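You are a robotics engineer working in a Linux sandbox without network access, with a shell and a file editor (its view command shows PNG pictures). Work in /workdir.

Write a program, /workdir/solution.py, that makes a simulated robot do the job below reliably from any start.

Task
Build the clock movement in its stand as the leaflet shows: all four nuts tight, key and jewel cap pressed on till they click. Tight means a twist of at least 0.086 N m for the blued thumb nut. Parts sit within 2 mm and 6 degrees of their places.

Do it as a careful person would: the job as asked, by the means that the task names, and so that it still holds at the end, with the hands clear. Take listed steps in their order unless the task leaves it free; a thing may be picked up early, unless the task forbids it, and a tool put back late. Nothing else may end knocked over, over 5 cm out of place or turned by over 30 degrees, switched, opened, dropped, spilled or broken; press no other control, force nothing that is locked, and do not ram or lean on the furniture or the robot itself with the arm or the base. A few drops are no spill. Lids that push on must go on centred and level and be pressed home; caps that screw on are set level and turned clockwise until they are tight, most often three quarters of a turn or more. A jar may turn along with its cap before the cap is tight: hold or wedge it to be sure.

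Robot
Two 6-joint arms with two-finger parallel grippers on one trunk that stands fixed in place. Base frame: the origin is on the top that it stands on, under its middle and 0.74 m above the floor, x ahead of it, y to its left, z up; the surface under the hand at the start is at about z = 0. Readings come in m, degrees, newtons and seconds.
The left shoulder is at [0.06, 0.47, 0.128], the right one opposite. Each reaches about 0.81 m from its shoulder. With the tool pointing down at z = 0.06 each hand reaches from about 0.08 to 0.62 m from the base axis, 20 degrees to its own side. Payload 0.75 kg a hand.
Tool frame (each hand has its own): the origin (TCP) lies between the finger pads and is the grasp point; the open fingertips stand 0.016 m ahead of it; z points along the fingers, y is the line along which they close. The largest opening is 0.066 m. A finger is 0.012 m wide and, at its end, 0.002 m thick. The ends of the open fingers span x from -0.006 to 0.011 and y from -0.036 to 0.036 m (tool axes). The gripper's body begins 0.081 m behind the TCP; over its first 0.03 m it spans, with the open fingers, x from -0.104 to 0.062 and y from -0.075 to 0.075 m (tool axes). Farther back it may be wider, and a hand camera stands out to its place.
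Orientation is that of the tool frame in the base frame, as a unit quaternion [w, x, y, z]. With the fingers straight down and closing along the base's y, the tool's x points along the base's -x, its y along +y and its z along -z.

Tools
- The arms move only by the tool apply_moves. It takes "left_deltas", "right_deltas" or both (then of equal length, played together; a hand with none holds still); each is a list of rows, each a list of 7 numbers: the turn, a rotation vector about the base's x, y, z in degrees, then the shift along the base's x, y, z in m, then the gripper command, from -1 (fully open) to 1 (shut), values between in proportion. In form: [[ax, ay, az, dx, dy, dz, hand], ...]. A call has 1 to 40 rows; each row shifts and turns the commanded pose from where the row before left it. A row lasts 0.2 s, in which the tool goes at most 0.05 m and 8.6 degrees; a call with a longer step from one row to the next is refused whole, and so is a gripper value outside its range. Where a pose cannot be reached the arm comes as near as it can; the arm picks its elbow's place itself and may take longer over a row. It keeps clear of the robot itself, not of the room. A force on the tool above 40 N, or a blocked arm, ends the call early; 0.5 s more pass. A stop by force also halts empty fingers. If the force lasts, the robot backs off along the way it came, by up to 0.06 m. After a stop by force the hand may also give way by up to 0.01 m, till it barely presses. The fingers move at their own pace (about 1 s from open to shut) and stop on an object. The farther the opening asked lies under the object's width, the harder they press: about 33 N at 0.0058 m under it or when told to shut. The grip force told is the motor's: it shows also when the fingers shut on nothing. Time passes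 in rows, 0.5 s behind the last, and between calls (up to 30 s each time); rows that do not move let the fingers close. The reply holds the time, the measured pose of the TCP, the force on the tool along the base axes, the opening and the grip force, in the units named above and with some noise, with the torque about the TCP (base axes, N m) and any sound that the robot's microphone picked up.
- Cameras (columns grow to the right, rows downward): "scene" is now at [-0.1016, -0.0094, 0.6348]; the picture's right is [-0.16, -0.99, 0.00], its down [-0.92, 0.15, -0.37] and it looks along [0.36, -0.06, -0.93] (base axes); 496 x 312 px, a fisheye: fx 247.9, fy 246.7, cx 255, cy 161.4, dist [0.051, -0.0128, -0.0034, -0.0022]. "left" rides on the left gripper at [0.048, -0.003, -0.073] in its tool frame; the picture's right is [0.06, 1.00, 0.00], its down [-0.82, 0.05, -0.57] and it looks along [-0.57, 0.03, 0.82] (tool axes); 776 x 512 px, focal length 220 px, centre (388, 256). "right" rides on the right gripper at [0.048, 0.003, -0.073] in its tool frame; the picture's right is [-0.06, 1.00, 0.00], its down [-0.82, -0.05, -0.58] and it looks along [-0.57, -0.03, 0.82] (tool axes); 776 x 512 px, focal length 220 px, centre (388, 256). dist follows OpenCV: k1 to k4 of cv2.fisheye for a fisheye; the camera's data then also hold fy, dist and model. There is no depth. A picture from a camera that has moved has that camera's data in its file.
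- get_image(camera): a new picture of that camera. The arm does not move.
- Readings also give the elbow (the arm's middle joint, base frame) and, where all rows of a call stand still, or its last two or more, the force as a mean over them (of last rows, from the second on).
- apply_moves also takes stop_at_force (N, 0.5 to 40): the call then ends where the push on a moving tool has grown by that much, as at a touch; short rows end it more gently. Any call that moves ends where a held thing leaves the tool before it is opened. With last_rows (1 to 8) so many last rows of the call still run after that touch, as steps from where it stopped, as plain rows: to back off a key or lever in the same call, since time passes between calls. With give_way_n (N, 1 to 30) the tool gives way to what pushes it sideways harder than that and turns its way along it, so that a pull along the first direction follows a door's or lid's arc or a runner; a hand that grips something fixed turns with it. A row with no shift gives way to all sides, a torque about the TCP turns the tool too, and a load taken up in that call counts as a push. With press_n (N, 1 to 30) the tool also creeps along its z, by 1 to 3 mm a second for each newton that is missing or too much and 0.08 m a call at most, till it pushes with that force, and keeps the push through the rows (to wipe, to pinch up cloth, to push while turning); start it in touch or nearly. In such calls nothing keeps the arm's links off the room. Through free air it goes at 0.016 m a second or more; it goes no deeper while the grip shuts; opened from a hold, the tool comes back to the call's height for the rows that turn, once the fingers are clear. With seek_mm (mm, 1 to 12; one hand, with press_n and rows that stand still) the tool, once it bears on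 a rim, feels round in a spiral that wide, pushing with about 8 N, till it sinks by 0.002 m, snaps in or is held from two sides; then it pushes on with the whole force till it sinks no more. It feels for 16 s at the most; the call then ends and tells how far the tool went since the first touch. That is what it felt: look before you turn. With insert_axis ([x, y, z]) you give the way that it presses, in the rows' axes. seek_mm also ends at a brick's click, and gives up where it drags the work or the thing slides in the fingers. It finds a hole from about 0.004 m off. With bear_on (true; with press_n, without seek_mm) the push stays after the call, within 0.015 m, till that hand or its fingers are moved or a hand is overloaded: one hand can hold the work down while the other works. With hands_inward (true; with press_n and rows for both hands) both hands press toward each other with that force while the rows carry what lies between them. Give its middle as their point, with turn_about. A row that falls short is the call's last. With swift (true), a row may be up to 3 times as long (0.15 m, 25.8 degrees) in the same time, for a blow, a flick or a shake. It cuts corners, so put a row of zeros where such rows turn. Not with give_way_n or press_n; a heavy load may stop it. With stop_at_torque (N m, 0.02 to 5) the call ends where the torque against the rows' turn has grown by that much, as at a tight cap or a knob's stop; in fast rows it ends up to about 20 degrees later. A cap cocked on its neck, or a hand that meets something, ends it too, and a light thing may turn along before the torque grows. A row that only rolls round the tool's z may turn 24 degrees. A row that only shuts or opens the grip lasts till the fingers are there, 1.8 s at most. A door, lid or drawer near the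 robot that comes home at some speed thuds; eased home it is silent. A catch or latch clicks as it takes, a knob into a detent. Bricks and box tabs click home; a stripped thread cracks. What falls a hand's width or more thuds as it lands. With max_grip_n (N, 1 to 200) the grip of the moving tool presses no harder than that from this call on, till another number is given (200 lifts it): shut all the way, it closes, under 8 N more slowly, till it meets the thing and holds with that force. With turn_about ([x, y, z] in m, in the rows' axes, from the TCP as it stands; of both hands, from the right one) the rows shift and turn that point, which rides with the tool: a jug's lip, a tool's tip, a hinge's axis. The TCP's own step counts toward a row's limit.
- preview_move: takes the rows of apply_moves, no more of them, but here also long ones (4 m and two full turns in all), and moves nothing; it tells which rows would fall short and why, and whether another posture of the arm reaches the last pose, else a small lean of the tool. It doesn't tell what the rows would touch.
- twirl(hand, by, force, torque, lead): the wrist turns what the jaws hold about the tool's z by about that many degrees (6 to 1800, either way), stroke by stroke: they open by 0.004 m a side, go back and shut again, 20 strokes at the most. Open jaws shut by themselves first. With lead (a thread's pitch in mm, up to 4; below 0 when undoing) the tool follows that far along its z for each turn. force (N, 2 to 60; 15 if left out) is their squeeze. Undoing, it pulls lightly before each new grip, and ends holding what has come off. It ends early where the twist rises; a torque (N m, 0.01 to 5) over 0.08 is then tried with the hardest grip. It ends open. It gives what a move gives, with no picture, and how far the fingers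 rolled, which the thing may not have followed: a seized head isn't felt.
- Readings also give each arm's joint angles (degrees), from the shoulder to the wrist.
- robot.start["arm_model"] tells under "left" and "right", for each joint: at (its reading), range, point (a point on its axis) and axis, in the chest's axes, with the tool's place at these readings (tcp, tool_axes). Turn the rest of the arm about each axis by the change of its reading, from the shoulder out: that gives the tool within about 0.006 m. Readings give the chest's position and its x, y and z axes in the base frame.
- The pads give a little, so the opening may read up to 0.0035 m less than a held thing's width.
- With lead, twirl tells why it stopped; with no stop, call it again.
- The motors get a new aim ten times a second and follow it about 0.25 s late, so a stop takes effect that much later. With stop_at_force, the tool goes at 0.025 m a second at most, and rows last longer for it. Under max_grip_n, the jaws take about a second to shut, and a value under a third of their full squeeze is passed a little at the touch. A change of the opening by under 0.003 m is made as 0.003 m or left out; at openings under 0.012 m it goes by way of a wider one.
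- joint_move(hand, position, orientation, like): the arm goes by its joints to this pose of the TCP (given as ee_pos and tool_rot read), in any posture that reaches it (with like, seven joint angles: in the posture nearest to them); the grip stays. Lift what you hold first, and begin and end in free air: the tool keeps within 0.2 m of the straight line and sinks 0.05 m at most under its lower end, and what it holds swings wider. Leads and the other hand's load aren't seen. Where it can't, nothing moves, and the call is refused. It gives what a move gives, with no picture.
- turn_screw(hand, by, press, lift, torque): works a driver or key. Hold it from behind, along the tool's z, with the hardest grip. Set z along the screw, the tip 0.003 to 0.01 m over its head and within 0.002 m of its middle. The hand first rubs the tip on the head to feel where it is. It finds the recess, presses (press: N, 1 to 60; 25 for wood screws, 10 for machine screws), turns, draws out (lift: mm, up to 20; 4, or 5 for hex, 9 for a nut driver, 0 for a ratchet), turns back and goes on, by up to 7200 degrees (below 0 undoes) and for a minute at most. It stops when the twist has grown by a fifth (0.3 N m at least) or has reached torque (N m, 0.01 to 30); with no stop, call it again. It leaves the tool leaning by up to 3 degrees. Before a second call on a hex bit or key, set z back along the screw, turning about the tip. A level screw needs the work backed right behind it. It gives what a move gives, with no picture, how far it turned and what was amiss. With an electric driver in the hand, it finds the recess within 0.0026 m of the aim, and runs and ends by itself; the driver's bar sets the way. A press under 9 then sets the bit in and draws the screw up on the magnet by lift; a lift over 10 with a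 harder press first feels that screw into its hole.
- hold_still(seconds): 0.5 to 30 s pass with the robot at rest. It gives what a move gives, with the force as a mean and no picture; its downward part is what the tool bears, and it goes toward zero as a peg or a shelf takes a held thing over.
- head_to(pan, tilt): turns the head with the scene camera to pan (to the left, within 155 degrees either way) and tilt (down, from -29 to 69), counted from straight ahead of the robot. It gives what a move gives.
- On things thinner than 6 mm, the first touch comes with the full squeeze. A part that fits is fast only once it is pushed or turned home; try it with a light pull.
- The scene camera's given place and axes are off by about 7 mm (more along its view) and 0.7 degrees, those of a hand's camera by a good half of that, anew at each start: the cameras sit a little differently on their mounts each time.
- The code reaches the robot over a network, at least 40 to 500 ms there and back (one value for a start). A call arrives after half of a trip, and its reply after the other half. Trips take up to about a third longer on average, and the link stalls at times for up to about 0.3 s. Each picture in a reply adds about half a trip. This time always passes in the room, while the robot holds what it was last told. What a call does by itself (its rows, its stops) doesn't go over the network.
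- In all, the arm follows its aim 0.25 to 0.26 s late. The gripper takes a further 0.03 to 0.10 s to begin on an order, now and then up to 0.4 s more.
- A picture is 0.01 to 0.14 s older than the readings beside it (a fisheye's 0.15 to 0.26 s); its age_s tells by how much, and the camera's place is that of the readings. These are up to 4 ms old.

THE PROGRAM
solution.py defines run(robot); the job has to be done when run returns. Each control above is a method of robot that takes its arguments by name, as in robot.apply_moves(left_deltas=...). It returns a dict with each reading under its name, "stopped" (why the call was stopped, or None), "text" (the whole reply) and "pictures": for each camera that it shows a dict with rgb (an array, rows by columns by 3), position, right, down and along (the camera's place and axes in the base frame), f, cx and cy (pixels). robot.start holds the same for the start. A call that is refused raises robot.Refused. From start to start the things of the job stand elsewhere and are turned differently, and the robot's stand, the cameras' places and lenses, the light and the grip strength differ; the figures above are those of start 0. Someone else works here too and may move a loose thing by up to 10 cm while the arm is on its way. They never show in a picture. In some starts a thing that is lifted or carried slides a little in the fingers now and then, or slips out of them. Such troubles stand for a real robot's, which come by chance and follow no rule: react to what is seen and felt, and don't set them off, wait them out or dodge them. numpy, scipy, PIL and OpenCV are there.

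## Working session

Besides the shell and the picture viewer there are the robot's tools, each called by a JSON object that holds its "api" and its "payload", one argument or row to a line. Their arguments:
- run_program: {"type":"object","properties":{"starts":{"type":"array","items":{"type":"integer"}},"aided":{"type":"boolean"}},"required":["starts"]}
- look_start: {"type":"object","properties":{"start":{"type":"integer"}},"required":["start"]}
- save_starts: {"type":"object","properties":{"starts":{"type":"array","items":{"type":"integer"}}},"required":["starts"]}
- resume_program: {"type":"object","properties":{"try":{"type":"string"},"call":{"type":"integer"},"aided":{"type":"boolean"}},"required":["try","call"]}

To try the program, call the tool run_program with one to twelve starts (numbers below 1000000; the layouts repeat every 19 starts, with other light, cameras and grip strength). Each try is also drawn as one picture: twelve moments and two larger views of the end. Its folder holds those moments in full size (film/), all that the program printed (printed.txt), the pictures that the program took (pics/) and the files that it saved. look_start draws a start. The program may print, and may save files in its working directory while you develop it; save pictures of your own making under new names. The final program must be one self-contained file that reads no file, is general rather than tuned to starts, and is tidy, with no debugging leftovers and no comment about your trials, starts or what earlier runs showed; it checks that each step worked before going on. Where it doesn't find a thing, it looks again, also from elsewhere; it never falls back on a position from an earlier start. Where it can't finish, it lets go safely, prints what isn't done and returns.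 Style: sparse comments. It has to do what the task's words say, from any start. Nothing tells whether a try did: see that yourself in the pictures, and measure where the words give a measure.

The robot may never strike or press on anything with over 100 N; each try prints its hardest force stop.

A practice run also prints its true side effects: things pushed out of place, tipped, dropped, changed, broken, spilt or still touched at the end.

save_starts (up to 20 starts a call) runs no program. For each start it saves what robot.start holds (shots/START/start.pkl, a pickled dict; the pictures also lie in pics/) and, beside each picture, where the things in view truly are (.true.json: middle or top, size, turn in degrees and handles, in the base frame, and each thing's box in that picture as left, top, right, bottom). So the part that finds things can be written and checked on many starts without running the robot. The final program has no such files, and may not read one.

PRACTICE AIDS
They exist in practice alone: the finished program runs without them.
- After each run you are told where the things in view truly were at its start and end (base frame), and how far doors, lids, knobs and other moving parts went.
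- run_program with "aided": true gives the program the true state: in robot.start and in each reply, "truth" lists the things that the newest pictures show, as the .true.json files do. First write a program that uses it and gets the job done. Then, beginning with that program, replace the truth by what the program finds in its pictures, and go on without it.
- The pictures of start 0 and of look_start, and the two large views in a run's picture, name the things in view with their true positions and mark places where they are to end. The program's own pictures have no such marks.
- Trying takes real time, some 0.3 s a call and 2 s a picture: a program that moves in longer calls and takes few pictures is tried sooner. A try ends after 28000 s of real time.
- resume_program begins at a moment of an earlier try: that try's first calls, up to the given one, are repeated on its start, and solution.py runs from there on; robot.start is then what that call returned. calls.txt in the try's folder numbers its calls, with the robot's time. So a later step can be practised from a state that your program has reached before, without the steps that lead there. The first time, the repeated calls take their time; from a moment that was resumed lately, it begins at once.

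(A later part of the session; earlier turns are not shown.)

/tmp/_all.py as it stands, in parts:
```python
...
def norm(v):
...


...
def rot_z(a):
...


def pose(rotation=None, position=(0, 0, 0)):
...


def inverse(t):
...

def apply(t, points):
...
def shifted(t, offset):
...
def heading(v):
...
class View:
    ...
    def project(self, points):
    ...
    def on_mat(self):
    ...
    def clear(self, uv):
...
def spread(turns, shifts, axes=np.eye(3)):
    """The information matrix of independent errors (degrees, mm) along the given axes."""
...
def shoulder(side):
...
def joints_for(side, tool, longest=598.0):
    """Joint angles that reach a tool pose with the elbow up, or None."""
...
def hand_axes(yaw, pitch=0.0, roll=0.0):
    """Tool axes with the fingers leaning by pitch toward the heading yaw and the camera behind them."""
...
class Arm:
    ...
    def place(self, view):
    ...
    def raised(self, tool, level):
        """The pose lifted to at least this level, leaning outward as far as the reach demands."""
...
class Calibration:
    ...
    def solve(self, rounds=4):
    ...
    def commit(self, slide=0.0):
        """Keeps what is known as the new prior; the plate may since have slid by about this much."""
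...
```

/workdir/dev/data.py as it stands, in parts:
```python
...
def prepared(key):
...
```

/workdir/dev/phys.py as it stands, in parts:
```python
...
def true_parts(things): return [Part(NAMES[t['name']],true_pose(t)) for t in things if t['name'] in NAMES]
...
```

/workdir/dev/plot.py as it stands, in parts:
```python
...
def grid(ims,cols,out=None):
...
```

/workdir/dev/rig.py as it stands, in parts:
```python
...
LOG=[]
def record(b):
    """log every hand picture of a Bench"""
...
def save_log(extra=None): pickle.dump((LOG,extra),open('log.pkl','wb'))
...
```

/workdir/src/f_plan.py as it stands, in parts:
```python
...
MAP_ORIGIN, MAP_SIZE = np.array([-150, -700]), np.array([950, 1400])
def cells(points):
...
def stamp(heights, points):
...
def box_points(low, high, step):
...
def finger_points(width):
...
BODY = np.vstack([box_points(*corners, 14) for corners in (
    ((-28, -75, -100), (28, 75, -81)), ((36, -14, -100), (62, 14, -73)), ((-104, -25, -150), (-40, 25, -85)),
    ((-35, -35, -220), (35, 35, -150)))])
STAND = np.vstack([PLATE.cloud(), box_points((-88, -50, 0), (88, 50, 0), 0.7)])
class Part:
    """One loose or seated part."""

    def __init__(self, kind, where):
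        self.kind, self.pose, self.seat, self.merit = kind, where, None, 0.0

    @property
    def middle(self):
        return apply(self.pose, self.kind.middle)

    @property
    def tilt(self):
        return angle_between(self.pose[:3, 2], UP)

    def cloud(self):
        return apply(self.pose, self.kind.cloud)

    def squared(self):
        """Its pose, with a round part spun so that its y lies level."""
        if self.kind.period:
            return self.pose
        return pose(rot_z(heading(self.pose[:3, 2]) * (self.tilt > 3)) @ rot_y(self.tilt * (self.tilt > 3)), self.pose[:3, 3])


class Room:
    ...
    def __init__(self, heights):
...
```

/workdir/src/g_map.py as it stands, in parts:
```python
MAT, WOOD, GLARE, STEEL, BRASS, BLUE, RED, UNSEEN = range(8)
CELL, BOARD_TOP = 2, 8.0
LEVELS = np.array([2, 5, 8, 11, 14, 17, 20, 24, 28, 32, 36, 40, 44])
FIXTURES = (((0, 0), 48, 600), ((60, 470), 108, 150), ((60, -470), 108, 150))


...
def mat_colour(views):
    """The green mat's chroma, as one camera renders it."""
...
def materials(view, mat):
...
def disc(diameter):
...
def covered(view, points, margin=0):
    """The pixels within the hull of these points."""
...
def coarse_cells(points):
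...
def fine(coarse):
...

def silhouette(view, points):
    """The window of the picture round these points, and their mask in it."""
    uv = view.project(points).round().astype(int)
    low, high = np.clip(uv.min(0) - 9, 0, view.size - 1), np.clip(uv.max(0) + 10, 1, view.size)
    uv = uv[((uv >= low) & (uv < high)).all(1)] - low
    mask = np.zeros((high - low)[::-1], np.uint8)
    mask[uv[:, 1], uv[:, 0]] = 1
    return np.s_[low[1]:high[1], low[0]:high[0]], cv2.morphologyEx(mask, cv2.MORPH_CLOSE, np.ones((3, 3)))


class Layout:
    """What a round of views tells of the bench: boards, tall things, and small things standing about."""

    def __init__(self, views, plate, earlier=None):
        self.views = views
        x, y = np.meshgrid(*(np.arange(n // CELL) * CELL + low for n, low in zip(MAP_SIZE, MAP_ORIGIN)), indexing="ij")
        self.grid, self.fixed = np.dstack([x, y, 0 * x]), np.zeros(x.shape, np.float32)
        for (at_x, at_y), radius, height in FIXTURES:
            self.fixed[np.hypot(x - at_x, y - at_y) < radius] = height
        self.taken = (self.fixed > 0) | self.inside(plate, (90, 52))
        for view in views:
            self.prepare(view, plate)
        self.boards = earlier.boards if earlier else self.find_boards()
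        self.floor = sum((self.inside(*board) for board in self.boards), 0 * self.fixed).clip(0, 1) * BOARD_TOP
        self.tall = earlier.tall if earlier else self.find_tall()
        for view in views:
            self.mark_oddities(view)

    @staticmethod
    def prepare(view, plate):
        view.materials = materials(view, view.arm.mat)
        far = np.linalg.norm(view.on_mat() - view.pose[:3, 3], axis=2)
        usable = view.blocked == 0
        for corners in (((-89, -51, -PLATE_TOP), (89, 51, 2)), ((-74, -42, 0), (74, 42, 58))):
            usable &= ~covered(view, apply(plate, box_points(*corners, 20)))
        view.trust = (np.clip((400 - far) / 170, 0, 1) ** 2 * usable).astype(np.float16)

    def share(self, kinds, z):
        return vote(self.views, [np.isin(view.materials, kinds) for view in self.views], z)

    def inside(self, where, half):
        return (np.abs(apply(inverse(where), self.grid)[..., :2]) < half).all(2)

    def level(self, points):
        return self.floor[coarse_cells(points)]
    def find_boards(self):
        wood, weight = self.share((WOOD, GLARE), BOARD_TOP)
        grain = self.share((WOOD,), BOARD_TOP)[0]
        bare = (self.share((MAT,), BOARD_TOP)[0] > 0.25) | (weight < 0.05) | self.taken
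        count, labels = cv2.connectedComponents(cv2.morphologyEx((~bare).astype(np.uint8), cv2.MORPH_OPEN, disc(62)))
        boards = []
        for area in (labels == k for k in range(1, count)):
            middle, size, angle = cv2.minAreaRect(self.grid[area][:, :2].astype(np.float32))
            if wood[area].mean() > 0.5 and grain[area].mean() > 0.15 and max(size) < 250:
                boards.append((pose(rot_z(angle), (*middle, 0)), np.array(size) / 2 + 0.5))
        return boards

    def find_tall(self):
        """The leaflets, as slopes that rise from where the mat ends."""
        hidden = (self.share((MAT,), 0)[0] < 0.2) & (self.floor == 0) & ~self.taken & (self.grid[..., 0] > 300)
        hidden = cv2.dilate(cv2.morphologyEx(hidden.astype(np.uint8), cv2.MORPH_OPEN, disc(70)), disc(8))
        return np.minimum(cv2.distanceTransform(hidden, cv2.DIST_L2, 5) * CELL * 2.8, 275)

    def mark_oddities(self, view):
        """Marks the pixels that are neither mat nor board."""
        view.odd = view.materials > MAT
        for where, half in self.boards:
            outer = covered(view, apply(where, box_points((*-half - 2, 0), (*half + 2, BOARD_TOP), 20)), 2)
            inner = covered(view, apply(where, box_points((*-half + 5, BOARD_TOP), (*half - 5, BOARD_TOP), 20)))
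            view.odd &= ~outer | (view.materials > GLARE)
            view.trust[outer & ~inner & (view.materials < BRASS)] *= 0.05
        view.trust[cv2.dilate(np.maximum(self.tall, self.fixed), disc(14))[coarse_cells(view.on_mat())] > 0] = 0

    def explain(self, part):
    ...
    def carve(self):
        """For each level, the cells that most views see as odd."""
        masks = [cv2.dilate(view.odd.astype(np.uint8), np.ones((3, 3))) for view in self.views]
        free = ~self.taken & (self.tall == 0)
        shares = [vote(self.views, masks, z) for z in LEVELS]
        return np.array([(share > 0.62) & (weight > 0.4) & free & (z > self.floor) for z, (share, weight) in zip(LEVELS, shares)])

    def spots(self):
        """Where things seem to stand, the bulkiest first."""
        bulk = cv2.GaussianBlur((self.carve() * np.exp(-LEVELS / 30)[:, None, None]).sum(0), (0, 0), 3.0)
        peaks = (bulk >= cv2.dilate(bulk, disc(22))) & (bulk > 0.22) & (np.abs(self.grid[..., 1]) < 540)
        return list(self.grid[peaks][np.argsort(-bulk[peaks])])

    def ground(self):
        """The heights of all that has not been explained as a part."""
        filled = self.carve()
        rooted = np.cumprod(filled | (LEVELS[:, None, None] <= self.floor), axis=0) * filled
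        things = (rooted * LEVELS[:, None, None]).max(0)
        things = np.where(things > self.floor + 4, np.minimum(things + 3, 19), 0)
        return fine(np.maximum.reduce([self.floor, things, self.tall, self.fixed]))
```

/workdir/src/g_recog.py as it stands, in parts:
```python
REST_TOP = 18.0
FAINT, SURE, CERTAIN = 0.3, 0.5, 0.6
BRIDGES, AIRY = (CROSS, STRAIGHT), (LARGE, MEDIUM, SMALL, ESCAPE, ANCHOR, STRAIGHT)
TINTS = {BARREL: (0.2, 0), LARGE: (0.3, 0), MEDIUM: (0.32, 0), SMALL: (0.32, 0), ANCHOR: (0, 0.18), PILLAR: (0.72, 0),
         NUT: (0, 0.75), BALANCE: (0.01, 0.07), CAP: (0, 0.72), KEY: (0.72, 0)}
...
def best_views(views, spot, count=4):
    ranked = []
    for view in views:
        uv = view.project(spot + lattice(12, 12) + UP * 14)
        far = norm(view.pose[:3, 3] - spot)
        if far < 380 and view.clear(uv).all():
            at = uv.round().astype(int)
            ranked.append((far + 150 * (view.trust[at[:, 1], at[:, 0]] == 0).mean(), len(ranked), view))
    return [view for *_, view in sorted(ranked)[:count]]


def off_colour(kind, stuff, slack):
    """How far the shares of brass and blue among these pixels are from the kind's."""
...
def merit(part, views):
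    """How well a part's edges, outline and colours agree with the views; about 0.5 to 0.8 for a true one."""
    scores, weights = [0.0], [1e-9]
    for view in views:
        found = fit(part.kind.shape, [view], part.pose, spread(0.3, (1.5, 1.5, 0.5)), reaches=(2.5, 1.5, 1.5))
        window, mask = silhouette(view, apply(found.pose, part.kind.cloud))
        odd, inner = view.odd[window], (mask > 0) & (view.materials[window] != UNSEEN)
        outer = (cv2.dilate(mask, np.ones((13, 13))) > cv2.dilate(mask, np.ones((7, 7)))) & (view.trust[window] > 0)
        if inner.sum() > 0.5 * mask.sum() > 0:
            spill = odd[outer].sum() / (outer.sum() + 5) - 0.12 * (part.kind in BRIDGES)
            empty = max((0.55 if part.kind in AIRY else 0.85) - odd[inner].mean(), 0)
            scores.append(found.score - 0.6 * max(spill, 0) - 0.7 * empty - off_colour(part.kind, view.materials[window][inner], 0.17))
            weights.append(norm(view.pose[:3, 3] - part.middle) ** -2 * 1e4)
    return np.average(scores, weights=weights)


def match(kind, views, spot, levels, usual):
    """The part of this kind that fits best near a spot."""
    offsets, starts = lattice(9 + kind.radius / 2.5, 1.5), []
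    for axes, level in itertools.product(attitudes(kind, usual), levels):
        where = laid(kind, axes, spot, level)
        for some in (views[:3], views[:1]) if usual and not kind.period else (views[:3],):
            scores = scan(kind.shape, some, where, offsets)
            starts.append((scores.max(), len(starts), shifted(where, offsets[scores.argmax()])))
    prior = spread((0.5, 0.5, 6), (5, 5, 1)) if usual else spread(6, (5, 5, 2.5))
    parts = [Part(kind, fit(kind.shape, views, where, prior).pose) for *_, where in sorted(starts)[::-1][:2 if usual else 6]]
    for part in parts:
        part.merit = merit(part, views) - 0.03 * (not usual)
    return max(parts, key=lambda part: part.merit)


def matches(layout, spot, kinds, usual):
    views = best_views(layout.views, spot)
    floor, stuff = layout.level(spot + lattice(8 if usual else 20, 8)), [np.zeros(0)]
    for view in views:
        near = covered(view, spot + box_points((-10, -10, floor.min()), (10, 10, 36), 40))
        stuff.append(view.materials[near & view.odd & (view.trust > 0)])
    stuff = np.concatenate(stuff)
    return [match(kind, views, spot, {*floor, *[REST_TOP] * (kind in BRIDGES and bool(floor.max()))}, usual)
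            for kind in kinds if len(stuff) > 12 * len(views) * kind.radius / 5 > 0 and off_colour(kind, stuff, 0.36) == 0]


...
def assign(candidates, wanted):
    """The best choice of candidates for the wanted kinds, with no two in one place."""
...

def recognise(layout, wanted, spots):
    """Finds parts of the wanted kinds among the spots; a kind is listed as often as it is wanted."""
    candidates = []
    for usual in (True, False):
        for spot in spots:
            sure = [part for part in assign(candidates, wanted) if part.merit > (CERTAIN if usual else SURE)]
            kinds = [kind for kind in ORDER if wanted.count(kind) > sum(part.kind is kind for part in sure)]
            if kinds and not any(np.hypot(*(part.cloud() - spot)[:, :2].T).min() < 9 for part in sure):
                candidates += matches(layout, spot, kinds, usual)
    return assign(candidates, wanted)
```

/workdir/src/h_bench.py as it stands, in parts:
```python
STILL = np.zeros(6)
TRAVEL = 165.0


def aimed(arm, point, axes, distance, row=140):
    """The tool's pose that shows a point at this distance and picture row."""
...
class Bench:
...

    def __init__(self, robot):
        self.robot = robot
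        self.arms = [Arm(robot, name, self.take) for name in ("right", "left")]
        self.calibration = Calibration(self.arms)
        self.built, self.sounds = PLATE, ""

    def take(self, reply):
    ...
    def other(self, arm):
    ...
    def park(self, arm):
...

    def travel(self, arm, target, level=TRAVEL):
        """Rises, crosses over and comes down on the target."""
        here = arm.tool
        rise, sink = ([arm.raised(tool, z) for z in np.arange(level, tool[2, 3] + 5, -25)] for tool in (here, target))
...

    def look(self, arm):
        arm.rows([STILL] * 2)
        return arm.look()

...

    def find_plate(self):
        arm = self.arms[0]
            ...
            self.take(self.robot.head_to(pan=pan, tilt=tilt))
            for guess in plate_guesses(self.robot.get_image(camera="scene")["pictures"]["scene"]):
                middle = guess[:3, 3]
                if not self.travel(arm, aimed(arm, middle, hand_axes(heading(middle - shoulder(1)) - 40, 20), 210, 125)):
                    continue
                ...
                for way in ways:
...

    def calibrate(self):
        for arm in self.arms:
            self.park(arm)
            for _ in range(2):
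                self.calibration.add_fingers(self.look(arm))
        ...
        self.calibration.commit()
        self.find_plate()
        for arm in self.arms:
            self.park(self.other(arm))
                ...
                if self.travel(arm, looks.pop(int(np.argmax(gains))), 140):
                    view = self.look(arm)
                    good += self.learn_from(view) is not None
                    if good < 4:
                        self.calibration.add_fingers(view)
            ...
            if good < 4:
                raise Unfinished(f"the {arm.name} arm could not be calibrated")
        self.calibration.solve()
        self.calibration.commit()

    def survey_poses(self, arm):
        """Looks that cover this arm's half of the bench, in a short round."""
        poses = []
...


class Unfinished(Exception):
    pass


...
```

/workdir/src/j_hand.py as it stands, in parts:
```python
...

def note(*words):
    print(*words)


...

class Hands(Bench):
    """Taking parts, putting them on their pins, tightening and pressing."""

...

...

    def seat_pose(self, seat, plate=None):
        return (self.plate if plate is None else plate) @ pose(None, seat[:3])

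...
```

View /workdir/v/a.png

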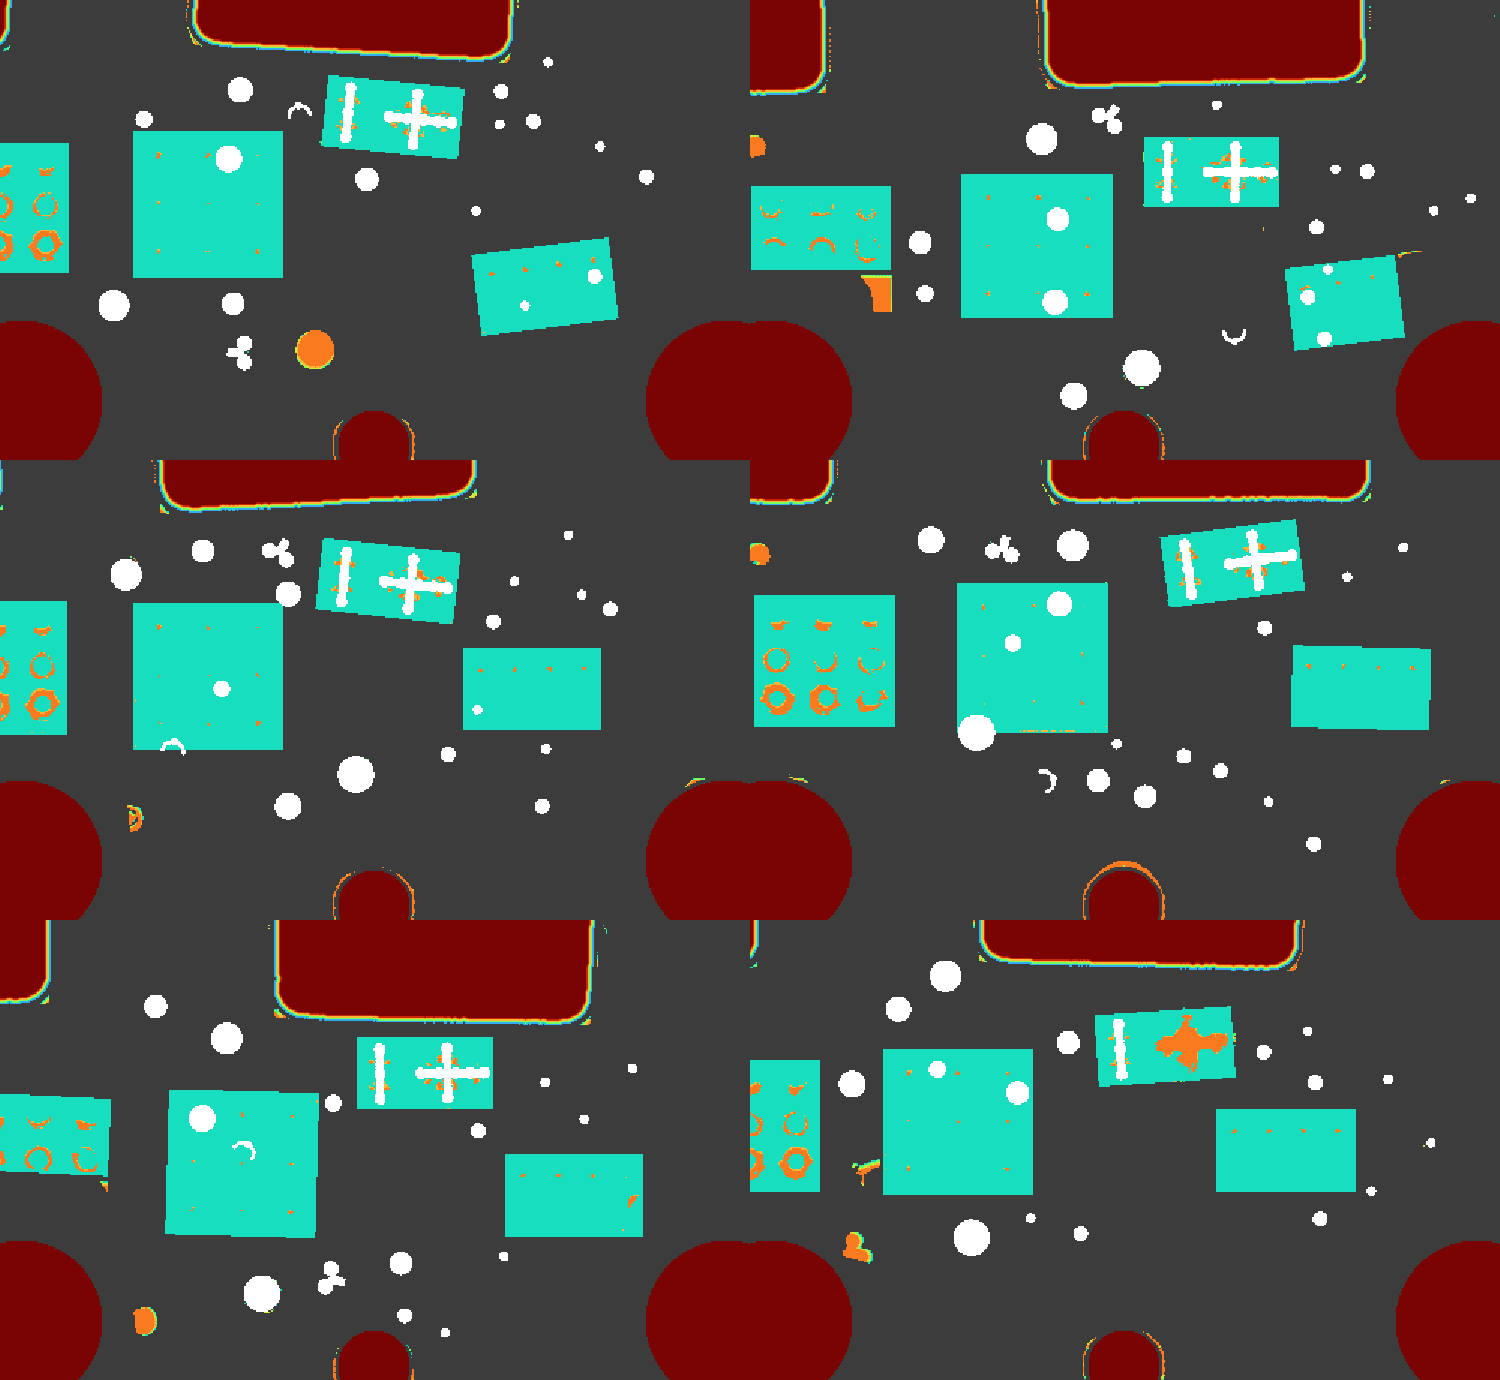

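```bash
cd /workdir; python - <<'E'
def edit(f,*pairs):
    s=open(f).read()
    for a,b in pairs:
        assert s.count(a)==1,(f,a,s.count(a))
        s=s.replace(a,b)
    open(f,'w').write(s)
open('dev/edit.py','w').write('''def edit(f,*pairs):
    f='/workdir/src/'+f;s=open(f).read()
    for a,b in pairs:
        if isinstance(a,tuple):
            i=s.index(a[0]);j=s.index(a[1],i) if a[1] else len(s);s=s[:i]+b+s[j:]
        else:
            assert s.count(a)==1,(f,a,s.count(a));s=s.replace(a,b)
    open(f,'w').write(s)
''')
E
cd dev; python - <<'E'
from edit import edit
edit('g_map.py',
("FIXTURES = (((0, 0), 48, 600), ((60, 470), 108, 150), ((60, -470), 108, 150))\n",
'''GRID = np.dstack(np.meshgrid(*(np.arange(n // CELL) * CELL + low for n, low in zip(MAP_SIZE, MAP_ORIGIN)), [0], indexing="ij"))
FIXED = np.maximum.reduce([height * (np.linalg.norm(GRID - middle, axis=2) < radius) for middle, radius, height in (
    ((0, 0, 0), 52, 25), ((-5, 0, 0), 40, 600), *(((60, y, 0), *size) for y in (-470, 470) for size in ((108, 45), (75, 190))))]).astype(np.float32)
'''),
(("    def __init__(self, views, plate, earlier=None):","    def share("),
'''    def __init__(self, views, plate, earlier=None):
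        self.views, self.plate = views, plate
        self.taken = (FIXED > 0) | inside(plate, (90, 52))
        for view in views:
            self.prepare(view)
        self.boards = earlier.boards if earlier else self.find_boards()
        self.floor = sum((inside(*board) for board in self.boards), 0 * FIXED).clip(0, 1) * BOARD_TOP
        self.tall = earlier.tall if earlier else self.find_tall()
        self.shunned = cv2.dilate(np.maximum(self.tall, FIXED), disc(14)) > 0
        for view in views:
            self.mark_oddities(view)

    def add(self, view):
        self.prepare(view)
        self.mark_oddities(view)
        self.views.append(view)

    def prepare(self, view):
        view.materials = materials(view, view.arm.mat)
        far = np.linalg.norm(view.on_mat() - view.pose[:3, 3], axis=2)
        usable = view.blocked == 0
        for corners in (((-89, -51, -PLATE_TOP), (89, 51, 2)), ((-74, -42, 0), (74, 42, 58))):
            usable &= ~covered(view, apply(self.plate, box_points(*corners, 20)))
        view.trust = (np.clip((400 - far) / 170, 0, 1) ** 2 * usable).astype(np.float16)

'''),
('''    def inside(self, where, half):
        return (np.abs(apply(inverse(where), self.grid)[..., :2]) < half).all(2)

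''',''),
("def silhouette(",'''def inside(where, half):
    return (np.abs(apply(inverse(where), GRID)[..., :2]) < half).all(2)


def silhouette('''),
("self.grid[area]","GRID[area]"),
(("        hidden = (self.share((MAT,), 0)","        return np.minimum(cv2.dist"),
'''        hidden = np.uint8((self.share((MAT,), 0)[0] < 0.2) & (self.floor == 0) & ~self.taken & (GRID[..., 0] > 300))
        hidden = cv2.dilate(hidden & cv2.dilate(cv2.morphologyEx(hidden, cv2.MORPH_OPEN, disc(70)), disc(24)), disc(8))
'''),
("view.trust[cv2.dilate(np.maximum(self.tall, self.fixed), disc(14))[coarse_cells(view.on_mat())] > 0] = 0","view.trust[self.shunned[coarse_cells(view.on_mat())]] = 0"),
("free = ~self.taken & (self.tall == 0)","free = ~self.taken & ~self.shunned"),
(("        bulk = cv2.GaussianBlur((self.carve()","    def ground("),
'''        filled = self.carve()
        bulk = cv2.GaussianBlur((filled * np.exp(-LEVELS / 30)[:, None, None]).sum(0), (0, 0), 3.0)
        bulk += 1e-9 * np.arange(bulk.size).reshape(bulk.shape)
        peaks = (bulk >= cv2.dilate(bulk, disc(22))) & (bulk > 0.3) & (np.abs(GRID[..., 1]) < 540) & ~self.shunned
        return list(GRID[peaks][np.argsort(-bulk[peaks])].astype(float))

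'''),
("self.tall, self.fixed]))","self.tall, FIXED]))"),
)
edit('g_recog.py',
("FAINT, SURE, CERTAIN = 0.3, 0.5, 0.6","FAINT, FAIR, SURE, CERTAIN = 0.2, 0.38, 0.5, 0.6"),
("BARREL: (0.2, 0)","BARREL: (0.14, 0)"),
("off_colour(kind, stuff, 0.36)","off_colour(kind, stuff, 0.38)"),
("spread(0.3, (1.5, 1.5, 0.5)), reaches=(2.5, 1.5, 1.5))","spread(0.3, (2, 2, 0.5)), reaches=(3.5, 2.5, 1.5, 1.5))"),
("        if inner.sum() > 0.5 * mask.sum() > 0:\n","        if found.seen > 0.15 and view.clear(view.project(part.cloud()[::9])).mean() > 0.7:\n"),
("    scores, weights = [0.0], [1e-9]\n","    scores, weights = [0.0], [0.01]\n"),
("part.merit = merit(part, views) - 0.03 * (not usual)","part.merit, part.usual = merit(part, views) - (0 if usual else 0.02 + 0.04 * (part.tilt > 150)), usual"),
("        if far < 380 and view.clear(uv).all():","        if far < 380 and view.clear(uv).mean() > 0.7:"),
("            at = uv.round().astype(int)\n","            at = uv.clip(0, view.size - 1).astype(int)\n"),
)
edit('f_plan.py',
("self.kind, self.pose, self.seat, self.merit = kind, where, None, 0.0","self.kind, self.pose, self.merit, self.usual = kind, where, 0.0, True"),
('"""One loose or seated part."""','"""One loose part."""'),
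)
edit('h_bench.py',
("        self.built, self.sounds = PLATE, \"\"\n","        self.built, self.works, self.sounds = PLATE, STAND, \"\"\n        self.parts, self.ground = [], fine(FIXED)\n"),
(("    def travel(self, arm, target","    def look(self, arm):"),
'''    def heights(self, without=None):
        heights = stamp(self.ground.copy(), apply(self.plate, self.works))
        for part in self.parts:
            if part is not without:
                stamp(heights, part.cloud())
        return heights

    def headroom(self):
        """A function that tells how far a hand at a pose is above everything near it."""
        heights = cv2.dilate(self.heights(), np.ones((31, 31)))

        def above(tool):
            points = apply(tool, HAND)
            return (points[:, 2] - heights[cells(points)]).min()
        return above

    def travel(self, arm, target, level=TRAVEL):
        """Rises, crosses over on a way that is free and comes down on the target."""
        here, above, routes = arm.tool, self.headroom(), []
        for detour, top in itertools.product((False, True), (level, level + 45, level + 90)):
            rise, sink = ([arm.raised(tool, z) for z in np.arange(top, tool[2, 3] + 5, -25)] for tool in (here, target))
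            via = [pose(hand_axes(55 * arm.side), (240, -190 * arm.side, top))] * detour
            stops = [(rise + [here])[0], *via, (sink + [target])[0]]
            crossing = [tool for leg in zip(stops, stops[1:]) for tool in arm.arc(*leg)]
            tight = sum(above(tool) < 10 + 35 * (arm.grip == 1) for tool in crossing)
            routes.append((tight + 1.5 * detour, len(routes), [*rise[::-1], *crossing, *sink[1:], target]))
            if not tight:
                break
        return arm.go(*min(routes)[2], speed=40, within=14)

'''),
(("    def find_plate(self):","            for guess in"),
'''    def find_plate(self, arm):
        self.park(self.other(arm))
        for pan, tilt in ((0, 66), (20, 55), (-20, 55)):
            self.park(arm)
            self.take(self.robot.head_to(pan=pan, tilt=tilt))
'''),
("hand_axes(heading(middle - shoulder(1)) - 40, 20), 210, 125)):","hand_axes(heading(middle - shoulder(arm.side)) - 40 * arm.side, 20), 210, 125)):"),
("        self.find_plate()\n","        self.find_plate(self.arms[0])\n"),
("    def calibrate(self):\n",'    def calibrate(self):\n        """Learns the arms\' errors and the plate\'s pose; returns the views it took."""\n        views = []\n'),
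("                    view = self.look(arm)\n                    good +=","                    view = self.look(arm)\n                    views.append(view)\n                    good +="),
('could not be calibrated")\n        self.calibration.solve()\n        self.calibration.commit()\n','could not be calibrated")\n            arm.mat = mat_colour([view for view in views if view.arm is arm])\n        self.calibration.solve()\n        self.calibration.commit()\n        return [view.arm.place(view) for view in views]\n'),
(("    def survey_poses(self, arm):","class Unfinished"),"\n"),
("TRAVEL = 165.0\n","TRAVEL = 165.0\nHAND = np.vstack([BODY, finger_points(66)[::3], finger_points(0)[::3]])\n"),
)
edit('j_hand.py',
("class Hands(Bench):","class Hands(Scout):"),
(("    def __init__(self, robot):\n        super()","    def seat_pose("),""),
)
E
cd ..; cat > src/i_scout.py <<'E'
class Scout(Bench):
    """Finding the loose parts."""

    layout = None

    def viewpoint(self, arm, spot, height, swivel, above):
        away = spot - shoulder(arm.side)
        for pitch in (20, 32, 5, -10, 42) if norm(away[:2]) > 230 else (-10, -20, 5):
            tool = aimed(arm, spot, hand_axes(heading(away) + swivel, pitch), height / np.cos(np.radians(pitch)), 105)
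            for lift in (0, 25, 50):
                lifted = shifted(tool, UP * lift)
                q = joints_for(arm.side, lifted, 585)
                if q is not None and q[4] > 15 and above(lifted) > 25 and lifted[2, 3] > 80:
                    return lifted
        return None

    def look_at(self, sights, height):
        """Takes a picture of each (spot, swivel of the hand) with the nearer arm that can."""
        above, poses, views = self.headroom(), {arm: [] for arm in self.arms}, []
        for spot, swivel in sights:
            for arm in sorted(self.arms, key=lambda arm: arm.side * spot[1]):
                tool = self.viewpoint(arm, spot * [1, 1, 0], height, swivel * arm.side, above)
                if tool is not None:
                    poses[arm].append(tool)
                    break
        for arm in sorted(self.arms, key=lambda arm: abs(arm.tool[1, 3])):
            while poses[arm]:
                self.park(self.other(arm))
                nearest = np.argmin([norm(gap(tool, arm.tool)) for tool in poses[arm]])
                if self.travel(arm, poses[arm].pop(nearest), 125):
                    views.append(self.look(arm))
        return views

    def bench_sights(self, turn_no):
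        """Spots all over the bench; each further round looks from elsewhere."""
        swivel, shift = ((0, 0), (50, 45), (-50, -35))[turn_no % 3]
        spots = [np.array([x, y, 0]) for x in np.linspace(85, self.plate[0, 3] + 205, 4) - max(shift, 0) * 0.5
                 for y in np.linspace(-420, 420, 8) + shift]
        spots = [spot for spot in spots if min(norm((spot - shoulder(side))[:2]) for side in (1, -1)) > 190]
        spots += [shoulder(side) + rot_z(side * angle)[:, 0] * 155 for side in (1, -1) for angle in (5, 38, 70, 100)]
        return [(spot, swivel) for spot in spots]

    def identify(self, layout, wanted):
        """Adds the wanted parts that the layout shows, after a closer look at the doubtful ones."""
        wanted, spots = list(wanted), layout.spots()
        for _ in range(3):
            found = recognise(layout, wanted, spots)
            sure = [part for part in found if part.merit > SURE and part.usual]
            doubts = [part.middle * [1, 1, 0] for part in found if part not in sure]
            for view in self.look_at(itertools.product(doubts, (-35, 35)), 150):
                layout.add(view)
            for part in sure:
                wanted.remove(part.kind)
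            closer = [part for part in recognise(layout, wanted, doubts, thorough=True) if part.merit > FAIR]
            note('identify', len(spots), len(sure), [(p.kind.name, p.middle.round(), round(p.tilt), round(p.merit, 2)) for p in found if p not in sure], '->',
                 [(p.kind.name, p.middle.round(), round(p.tilt), round(p.merit, 2)) for p in closer])
            for part in closer:
                wanted.remove(part.kind)
            for part in sure + closer:
                self.parts.append(part)
                layout.explain(part)
            if not wanted or not doubts:
                break
            spots = [spot for spot in layout.spots() if all(norm(spot - doubt) > 15 for doubt in doubts)]

    def survey(self, wanted, turn_no, views=()):
        """Maps the whole bench and finds all the wanted parts anew."""
        layout = Layout([*views, *self.look_at(self.bench_sights(turn_no), 195)], self.plate)
        self.parts, self.ground = [], fine(np.maximum.reduce([layout.floor, layout.tall, FIXED]))
        self.identify(layout, wanted)
        self.ground, self.layout = layout.ground(), layout
        layout.views = []

    def search(self, wanted, near):
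        """Looks for parts round a place, among the known ones."""
        sights = [(near, 0)] + [(near + rot_z(angle)[:, 0] * 85, swivel) for angle, swivel in zip(range(0, 360, 72), (30, -30) * 3)]
        layout = Layout(self.look_at(sights, 185), self.plate, self.layout)
        for part in self.parts:
            layout.explain(part)
        self.identify(layout, wanted)
E
cd dev; python - <<'E'
from edit import edit
edit('g_recog.py',
(("def recognise(",None),'''def recognise(layout, wanted, spots, thorough=False):
    """Finds parts of the wanted kinds among the spots; a kind is listed as often as it is wanted."""
    candidates = []
    for usual in (True, False):
        enough = CERTAIN + 0.1 if thorough else CERTAIN if usual else SURE - 0.07
        for spot in spots:
            sure = [part for part in assign(candidates, wanted) if part.merit > enough]
            kinds = [kind for kind in ORDER if wanted.count(kind) > sum(part.kind is kind for part in sure)]
            if kinds and not any(np.hypot(*(part.cloud() - spot)[:, :2].T).min() < 9 for part in sure):
                candidates += matches(layout, spot, kinds, usual)
    return assign(candidates, wanted)
'''))
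E
cd ..; sed -i 's/^def note(\*words):/def note(*words):/' src/j_hand.py
cat > solution.py <<'E'
import sys;sys.path.insert(0,'/workdir/dev')
from phys import *
def run(robot):
    b=Hands(robot);record(b);b.tag='cal';t=time.time();things={}
    try:
        V=b.calibrate();b.tag='survey';print('cal',round(time.time()-t))
        b.survey([k for k in ORDER for _ in k.seats],0,V)
        for arm in b.arms: b.park(arm)
    finally:
        for e in [dict(truth=robot.start['truth'])]+LOG:
            for x in e['truth'] or []: things[(x['name'],*np.round(np.array(x['centre'])*100))]=x
        things=list(things.values());save_log(things);print(len(LOG),'pics',len(b.parts),'parts',round(time.time()-t),'s',np.round(sorted(p.merit for p in b.parts)[:5],2))
        T=true_parts(things);P=b.parts
        for q in T:
            m=[p for p in P if p.kind is q.kind and norm((p.middle-q.middle)[:2])<16]
            if not m: print('   missed',q.kind.name,np.round(q.middle),round(q.tilt))
            elif abs(m[0].tilt-q.tilt)>2: print('   ',q.kind.name,round(m[0].merit,2),'tilt',round(m[0].tilt),round(q.tilt))
        for p in P:
            if not any(p.kind is q.kind and norm((p.middle-q.middle)[:2])<16 for q in T): print('   FALSE',p.kind.name,np.round(p.middle),round(p.merit,2),round(p.tilt))
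E
python -c "
import sys;sys.path.insert(0,'dev')
from data import *
print(GRID.shape,FIXED.shape,FIXED.dtype)
V,things,plate=prepared(23);t=time.time();L=Layout(V,plate);S=L.spots();print(len(S),time.time()-t);print(np.array(S)[:,:2].astype(int).tolist())
"
```

```text
(475, 700, 3) (475, 700) float32
55 9.669660329818726
[[-76, 112], [-76, -50], [-76, -118], [-82, 0], [-74, 284], [-74, -278], [220, 204], [466, 482], [484, 68], [494, 256], [84, -256], [472, 160], [166, 34], [148, -28], [452, -176], [436, -298], [480, -372], [140, -192], [182, -128], [200, -80], [372, -186], [464, -212], [-2, 62], [-4, -62], [268, 412], [264, 450], [400, 84], [466, -82], [288, 460], [432, -88], [50, 34], [32, 52], [266, 348], [44, -40], [354, 146], [370, 404], [274, 324], [216, 10], [370, 460], [318, 470], [318, 452], [612, 378], [316, 350], [322, 388], [612, 110], [374, 338], [324, 326], [168, 430], [628, -336], [172, 96], [166, -428], [316, -386], [320, -246], [234, 128], [628, -496]]
```

```bash
cd /workdir/dev; python - <<'E'
from edit import edit
edit('g_map.py',("(np.abs(GRID[..., 1]) < 540) & ~self.shunned","inside(pose(None, (300, 0, 0)), (310, 540)) & ~self.shunned"))
E
```

```text
(no output)
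```

{"api": "run_program", "payload": {
  "starts": [52,50],
  "aided": true
}}

```text
start 52: the program ran to its end; ended at 357 s after 188 calls; force stops 0; side effects: none; picture: runs/025_start52/film.png
truly, at the start (base frame, m): spring barrel middle [0.17, 0.205, 0.01], turned 66.0 degrees; large clock wheel middle [0.519, 0.239, 0.019], turned -125.0 degrees; medium clock wheel middle [0.375, 0.364, 0.019], turned 73.0 degrees; small clock wheel middle [0.363, 0.143, 0.027], turned 47.0 degrees; escape wheel middle [0.395, 0.25, 0.027], turned 129.0 degrees; pallet anchor middle [0.261, 0.344, 0.005], turned -62.0 degrees; brass pillar middle [0.196, 0.126, 0.019], turned 86.0 degrees; brass pillar middle [0.231, -0.328, 0.019], turned -130.0 degrees; brass pillar middle [0.294, -0.408, 0.019], turned -85.0 degrees; brass pillar middle [0.445, -0.243, 0.019], turned -71.0 degrees; straight bridge middle [0.421, 0.006, 0.02], turned -86.0 degrees; cross bridge middle [0.427, -0.09, 0.021], turned -86.0 degrees; ratchet wheel middle [0.43, 0.076, 0.004], turned 109.0 degrees; balance wheel middle [0.475, 0.302, 0.005], turned 75.0 degrees; blued thumb nut middle [0.376, -0.254, 0.006], turned -82.0 degrees; blued thumb nut middle [0.417, -0.185, 0.006], turned -119.0 degrees
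truly, at the end (base frame, m): spring barrel middle [0.17, 0.205, 0.01], turned 66.0 degrees; large clock wheel middle [0.519, 0.239, 0.019], turned -125.0 degrees; medium clock wheel middle [0.375, 0.364, 0.019], turned 73.0 degrees; small clock wheel middle [0.363, 0.143, 0.027], turned 47.0 degrees; escape wheel middle [0.395, 0.25, 0.027], turned 129.0 degrees; pallet anchor middle [0.261, 0.344, 0.005], turned -62.0 degrees; brass pillar middle [0.231, -0.328, 0.019], turned -130.0 degrees; brass pillar middle [0.294, -0.408, 0.019], turned -85.0 degrees; brass pillar middle [0.445, -0.243, 0.019], turned -71.0 degrees; straight bridge middle [0.421, 0.006, 0.02], turned -86.0 degrees; cross bridge middle [0.427, -0.09, 0.021], turned -86.0 degrees; ratchet wheel middle [0.43, 0.076, 0.004], turned 109.0 degrees; balance wheel middle [0.475, 0.302, 0.005], turned 75.0 degrees; blued thumb nut middle [0.376, -0.254, 0.006], turned -82.0 degrees; blued thumb nut middle [0.194, -0.26, 0.006], turned -80.0 degrees; blued thumb nut middle [0.417, -0.185, 0.006], turned -119.0 degrees
cal 64
identify 46 19 [('pallet anchor', array([264., 341.,  10.]), 73, np.float64(0.43))] -> [('pallet anchor', array([263., 341.,  10.]), 74, np.float64(0.48))]
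59 pics 20 parts 166 s [0.48 0.53 0.54 0.63 0.66]

start 50: the program ran to its end; ended at 388 s after 187 calls; force stops 0; side effects: none; picture: runs/025_start50/film.png
truly, at the start (base frame, m): spring barrel middle [0.099, 0.15, 0.01], turned -170.0 degrees; large clock wheel middle [0.438, 0.202, 0.019], turned 107.0 degrees; medium clock wheel middle [0.329, 0.234, 0.027], turned 66.0 degrees; small clock wheel middle [0.478, 0.298, 0.019], turned 81.0 degrees; escape wheel middle [0.355, 0.058, 0.019], turned -20.0 degrees; pallet anchor middle [0.294, 0.173, 0.027], turned -31.0 degrees; brass pillar middle [0.406, -0.34, 0.019], turned 61.0 degrees; brass pillar middle [0.154, -0.171, 0.019], turned 44.0 degrees; brass pillar middle [0.337, -0.276, 0.019], turned 132.0 degrees; straight bridge middle [0.394, -0.003, 0.02], turned -89.0 degrees; cross bridge middle [0.397, -0.099, 0.021], turned -89.0 degrees; ratchet wheel middle [0.143, -0.035, 0.004], turned 169.0 degrees; balance wheel middle [0.059, 0.306, 0.005], turned 176.0 degrees; blued thumb nut middle [0.223, -0.345, 0.014], turned 54.0 degrees; blued thumb nut middle [0.32, -0.135, 0.006], turned -105.0 degrees; blued thumb nut middle [0.183, -0.339, 0.014], turned -175.0 degrees
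truly, at the end (base frame, m): spring barrel middle [0.099, 0.15, 0.01], turned -170.0 degrees; large clock wheel middle [0.438, 0.202, 0.019], turned 107.0 degrees; medium clock wheel middle [0.329, 0.234, 0.027], turned 66.0 degrees; small clock wheel middle [0.478, 0.298, 0.019], turned 81.0 degrees; escape wheel middle [0.355, 0.058, 0.019], turned -20.0 degrees; pallet anchor middle [0.294, 0.173, 0.027], turned -31.0 degrees; brass pillar middle [0.406, -0.34, 0.019], turned 61.0 degrees; brass pillar middle [0.154, -0.171, 0.019], turned 44.0 degrees; brass pillar middle [0.337, -0.276, 0.019], turned 132.0 degrees; brass pillar middle [0.051, -0.094, 0.019], turned 146.0 degrees; straight bridge middle [0.394, -0.003, 0.02], turned -89.0 degrees; cross bridge middle [0.397, -0.099, 0.021], turned -89.0 degrees; ratchet wheel middle [0.143, -0.035, 0.004], turned 169.0 degrees; balance wheel middle [0.059, 0.306, 0.005], turned 176.0 degrees; blued thumb nut middle [0.223, -0.345, 0.014], turned 54.0 degrees; blued thumb nut middle [0.32, -0.135, 0.006], turned -105.0 degrees
cal 70
identify 52 19 [('winding key', array([118.,  57.,   6.]), 90, np.float64(0.46))] -> [('winding key', array([118.,  57.,   6.]), 90, np.float64(0.54))]
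59 pics 20 parts 177 s [0.54 0.54 0.59 0.6  0.61]
```

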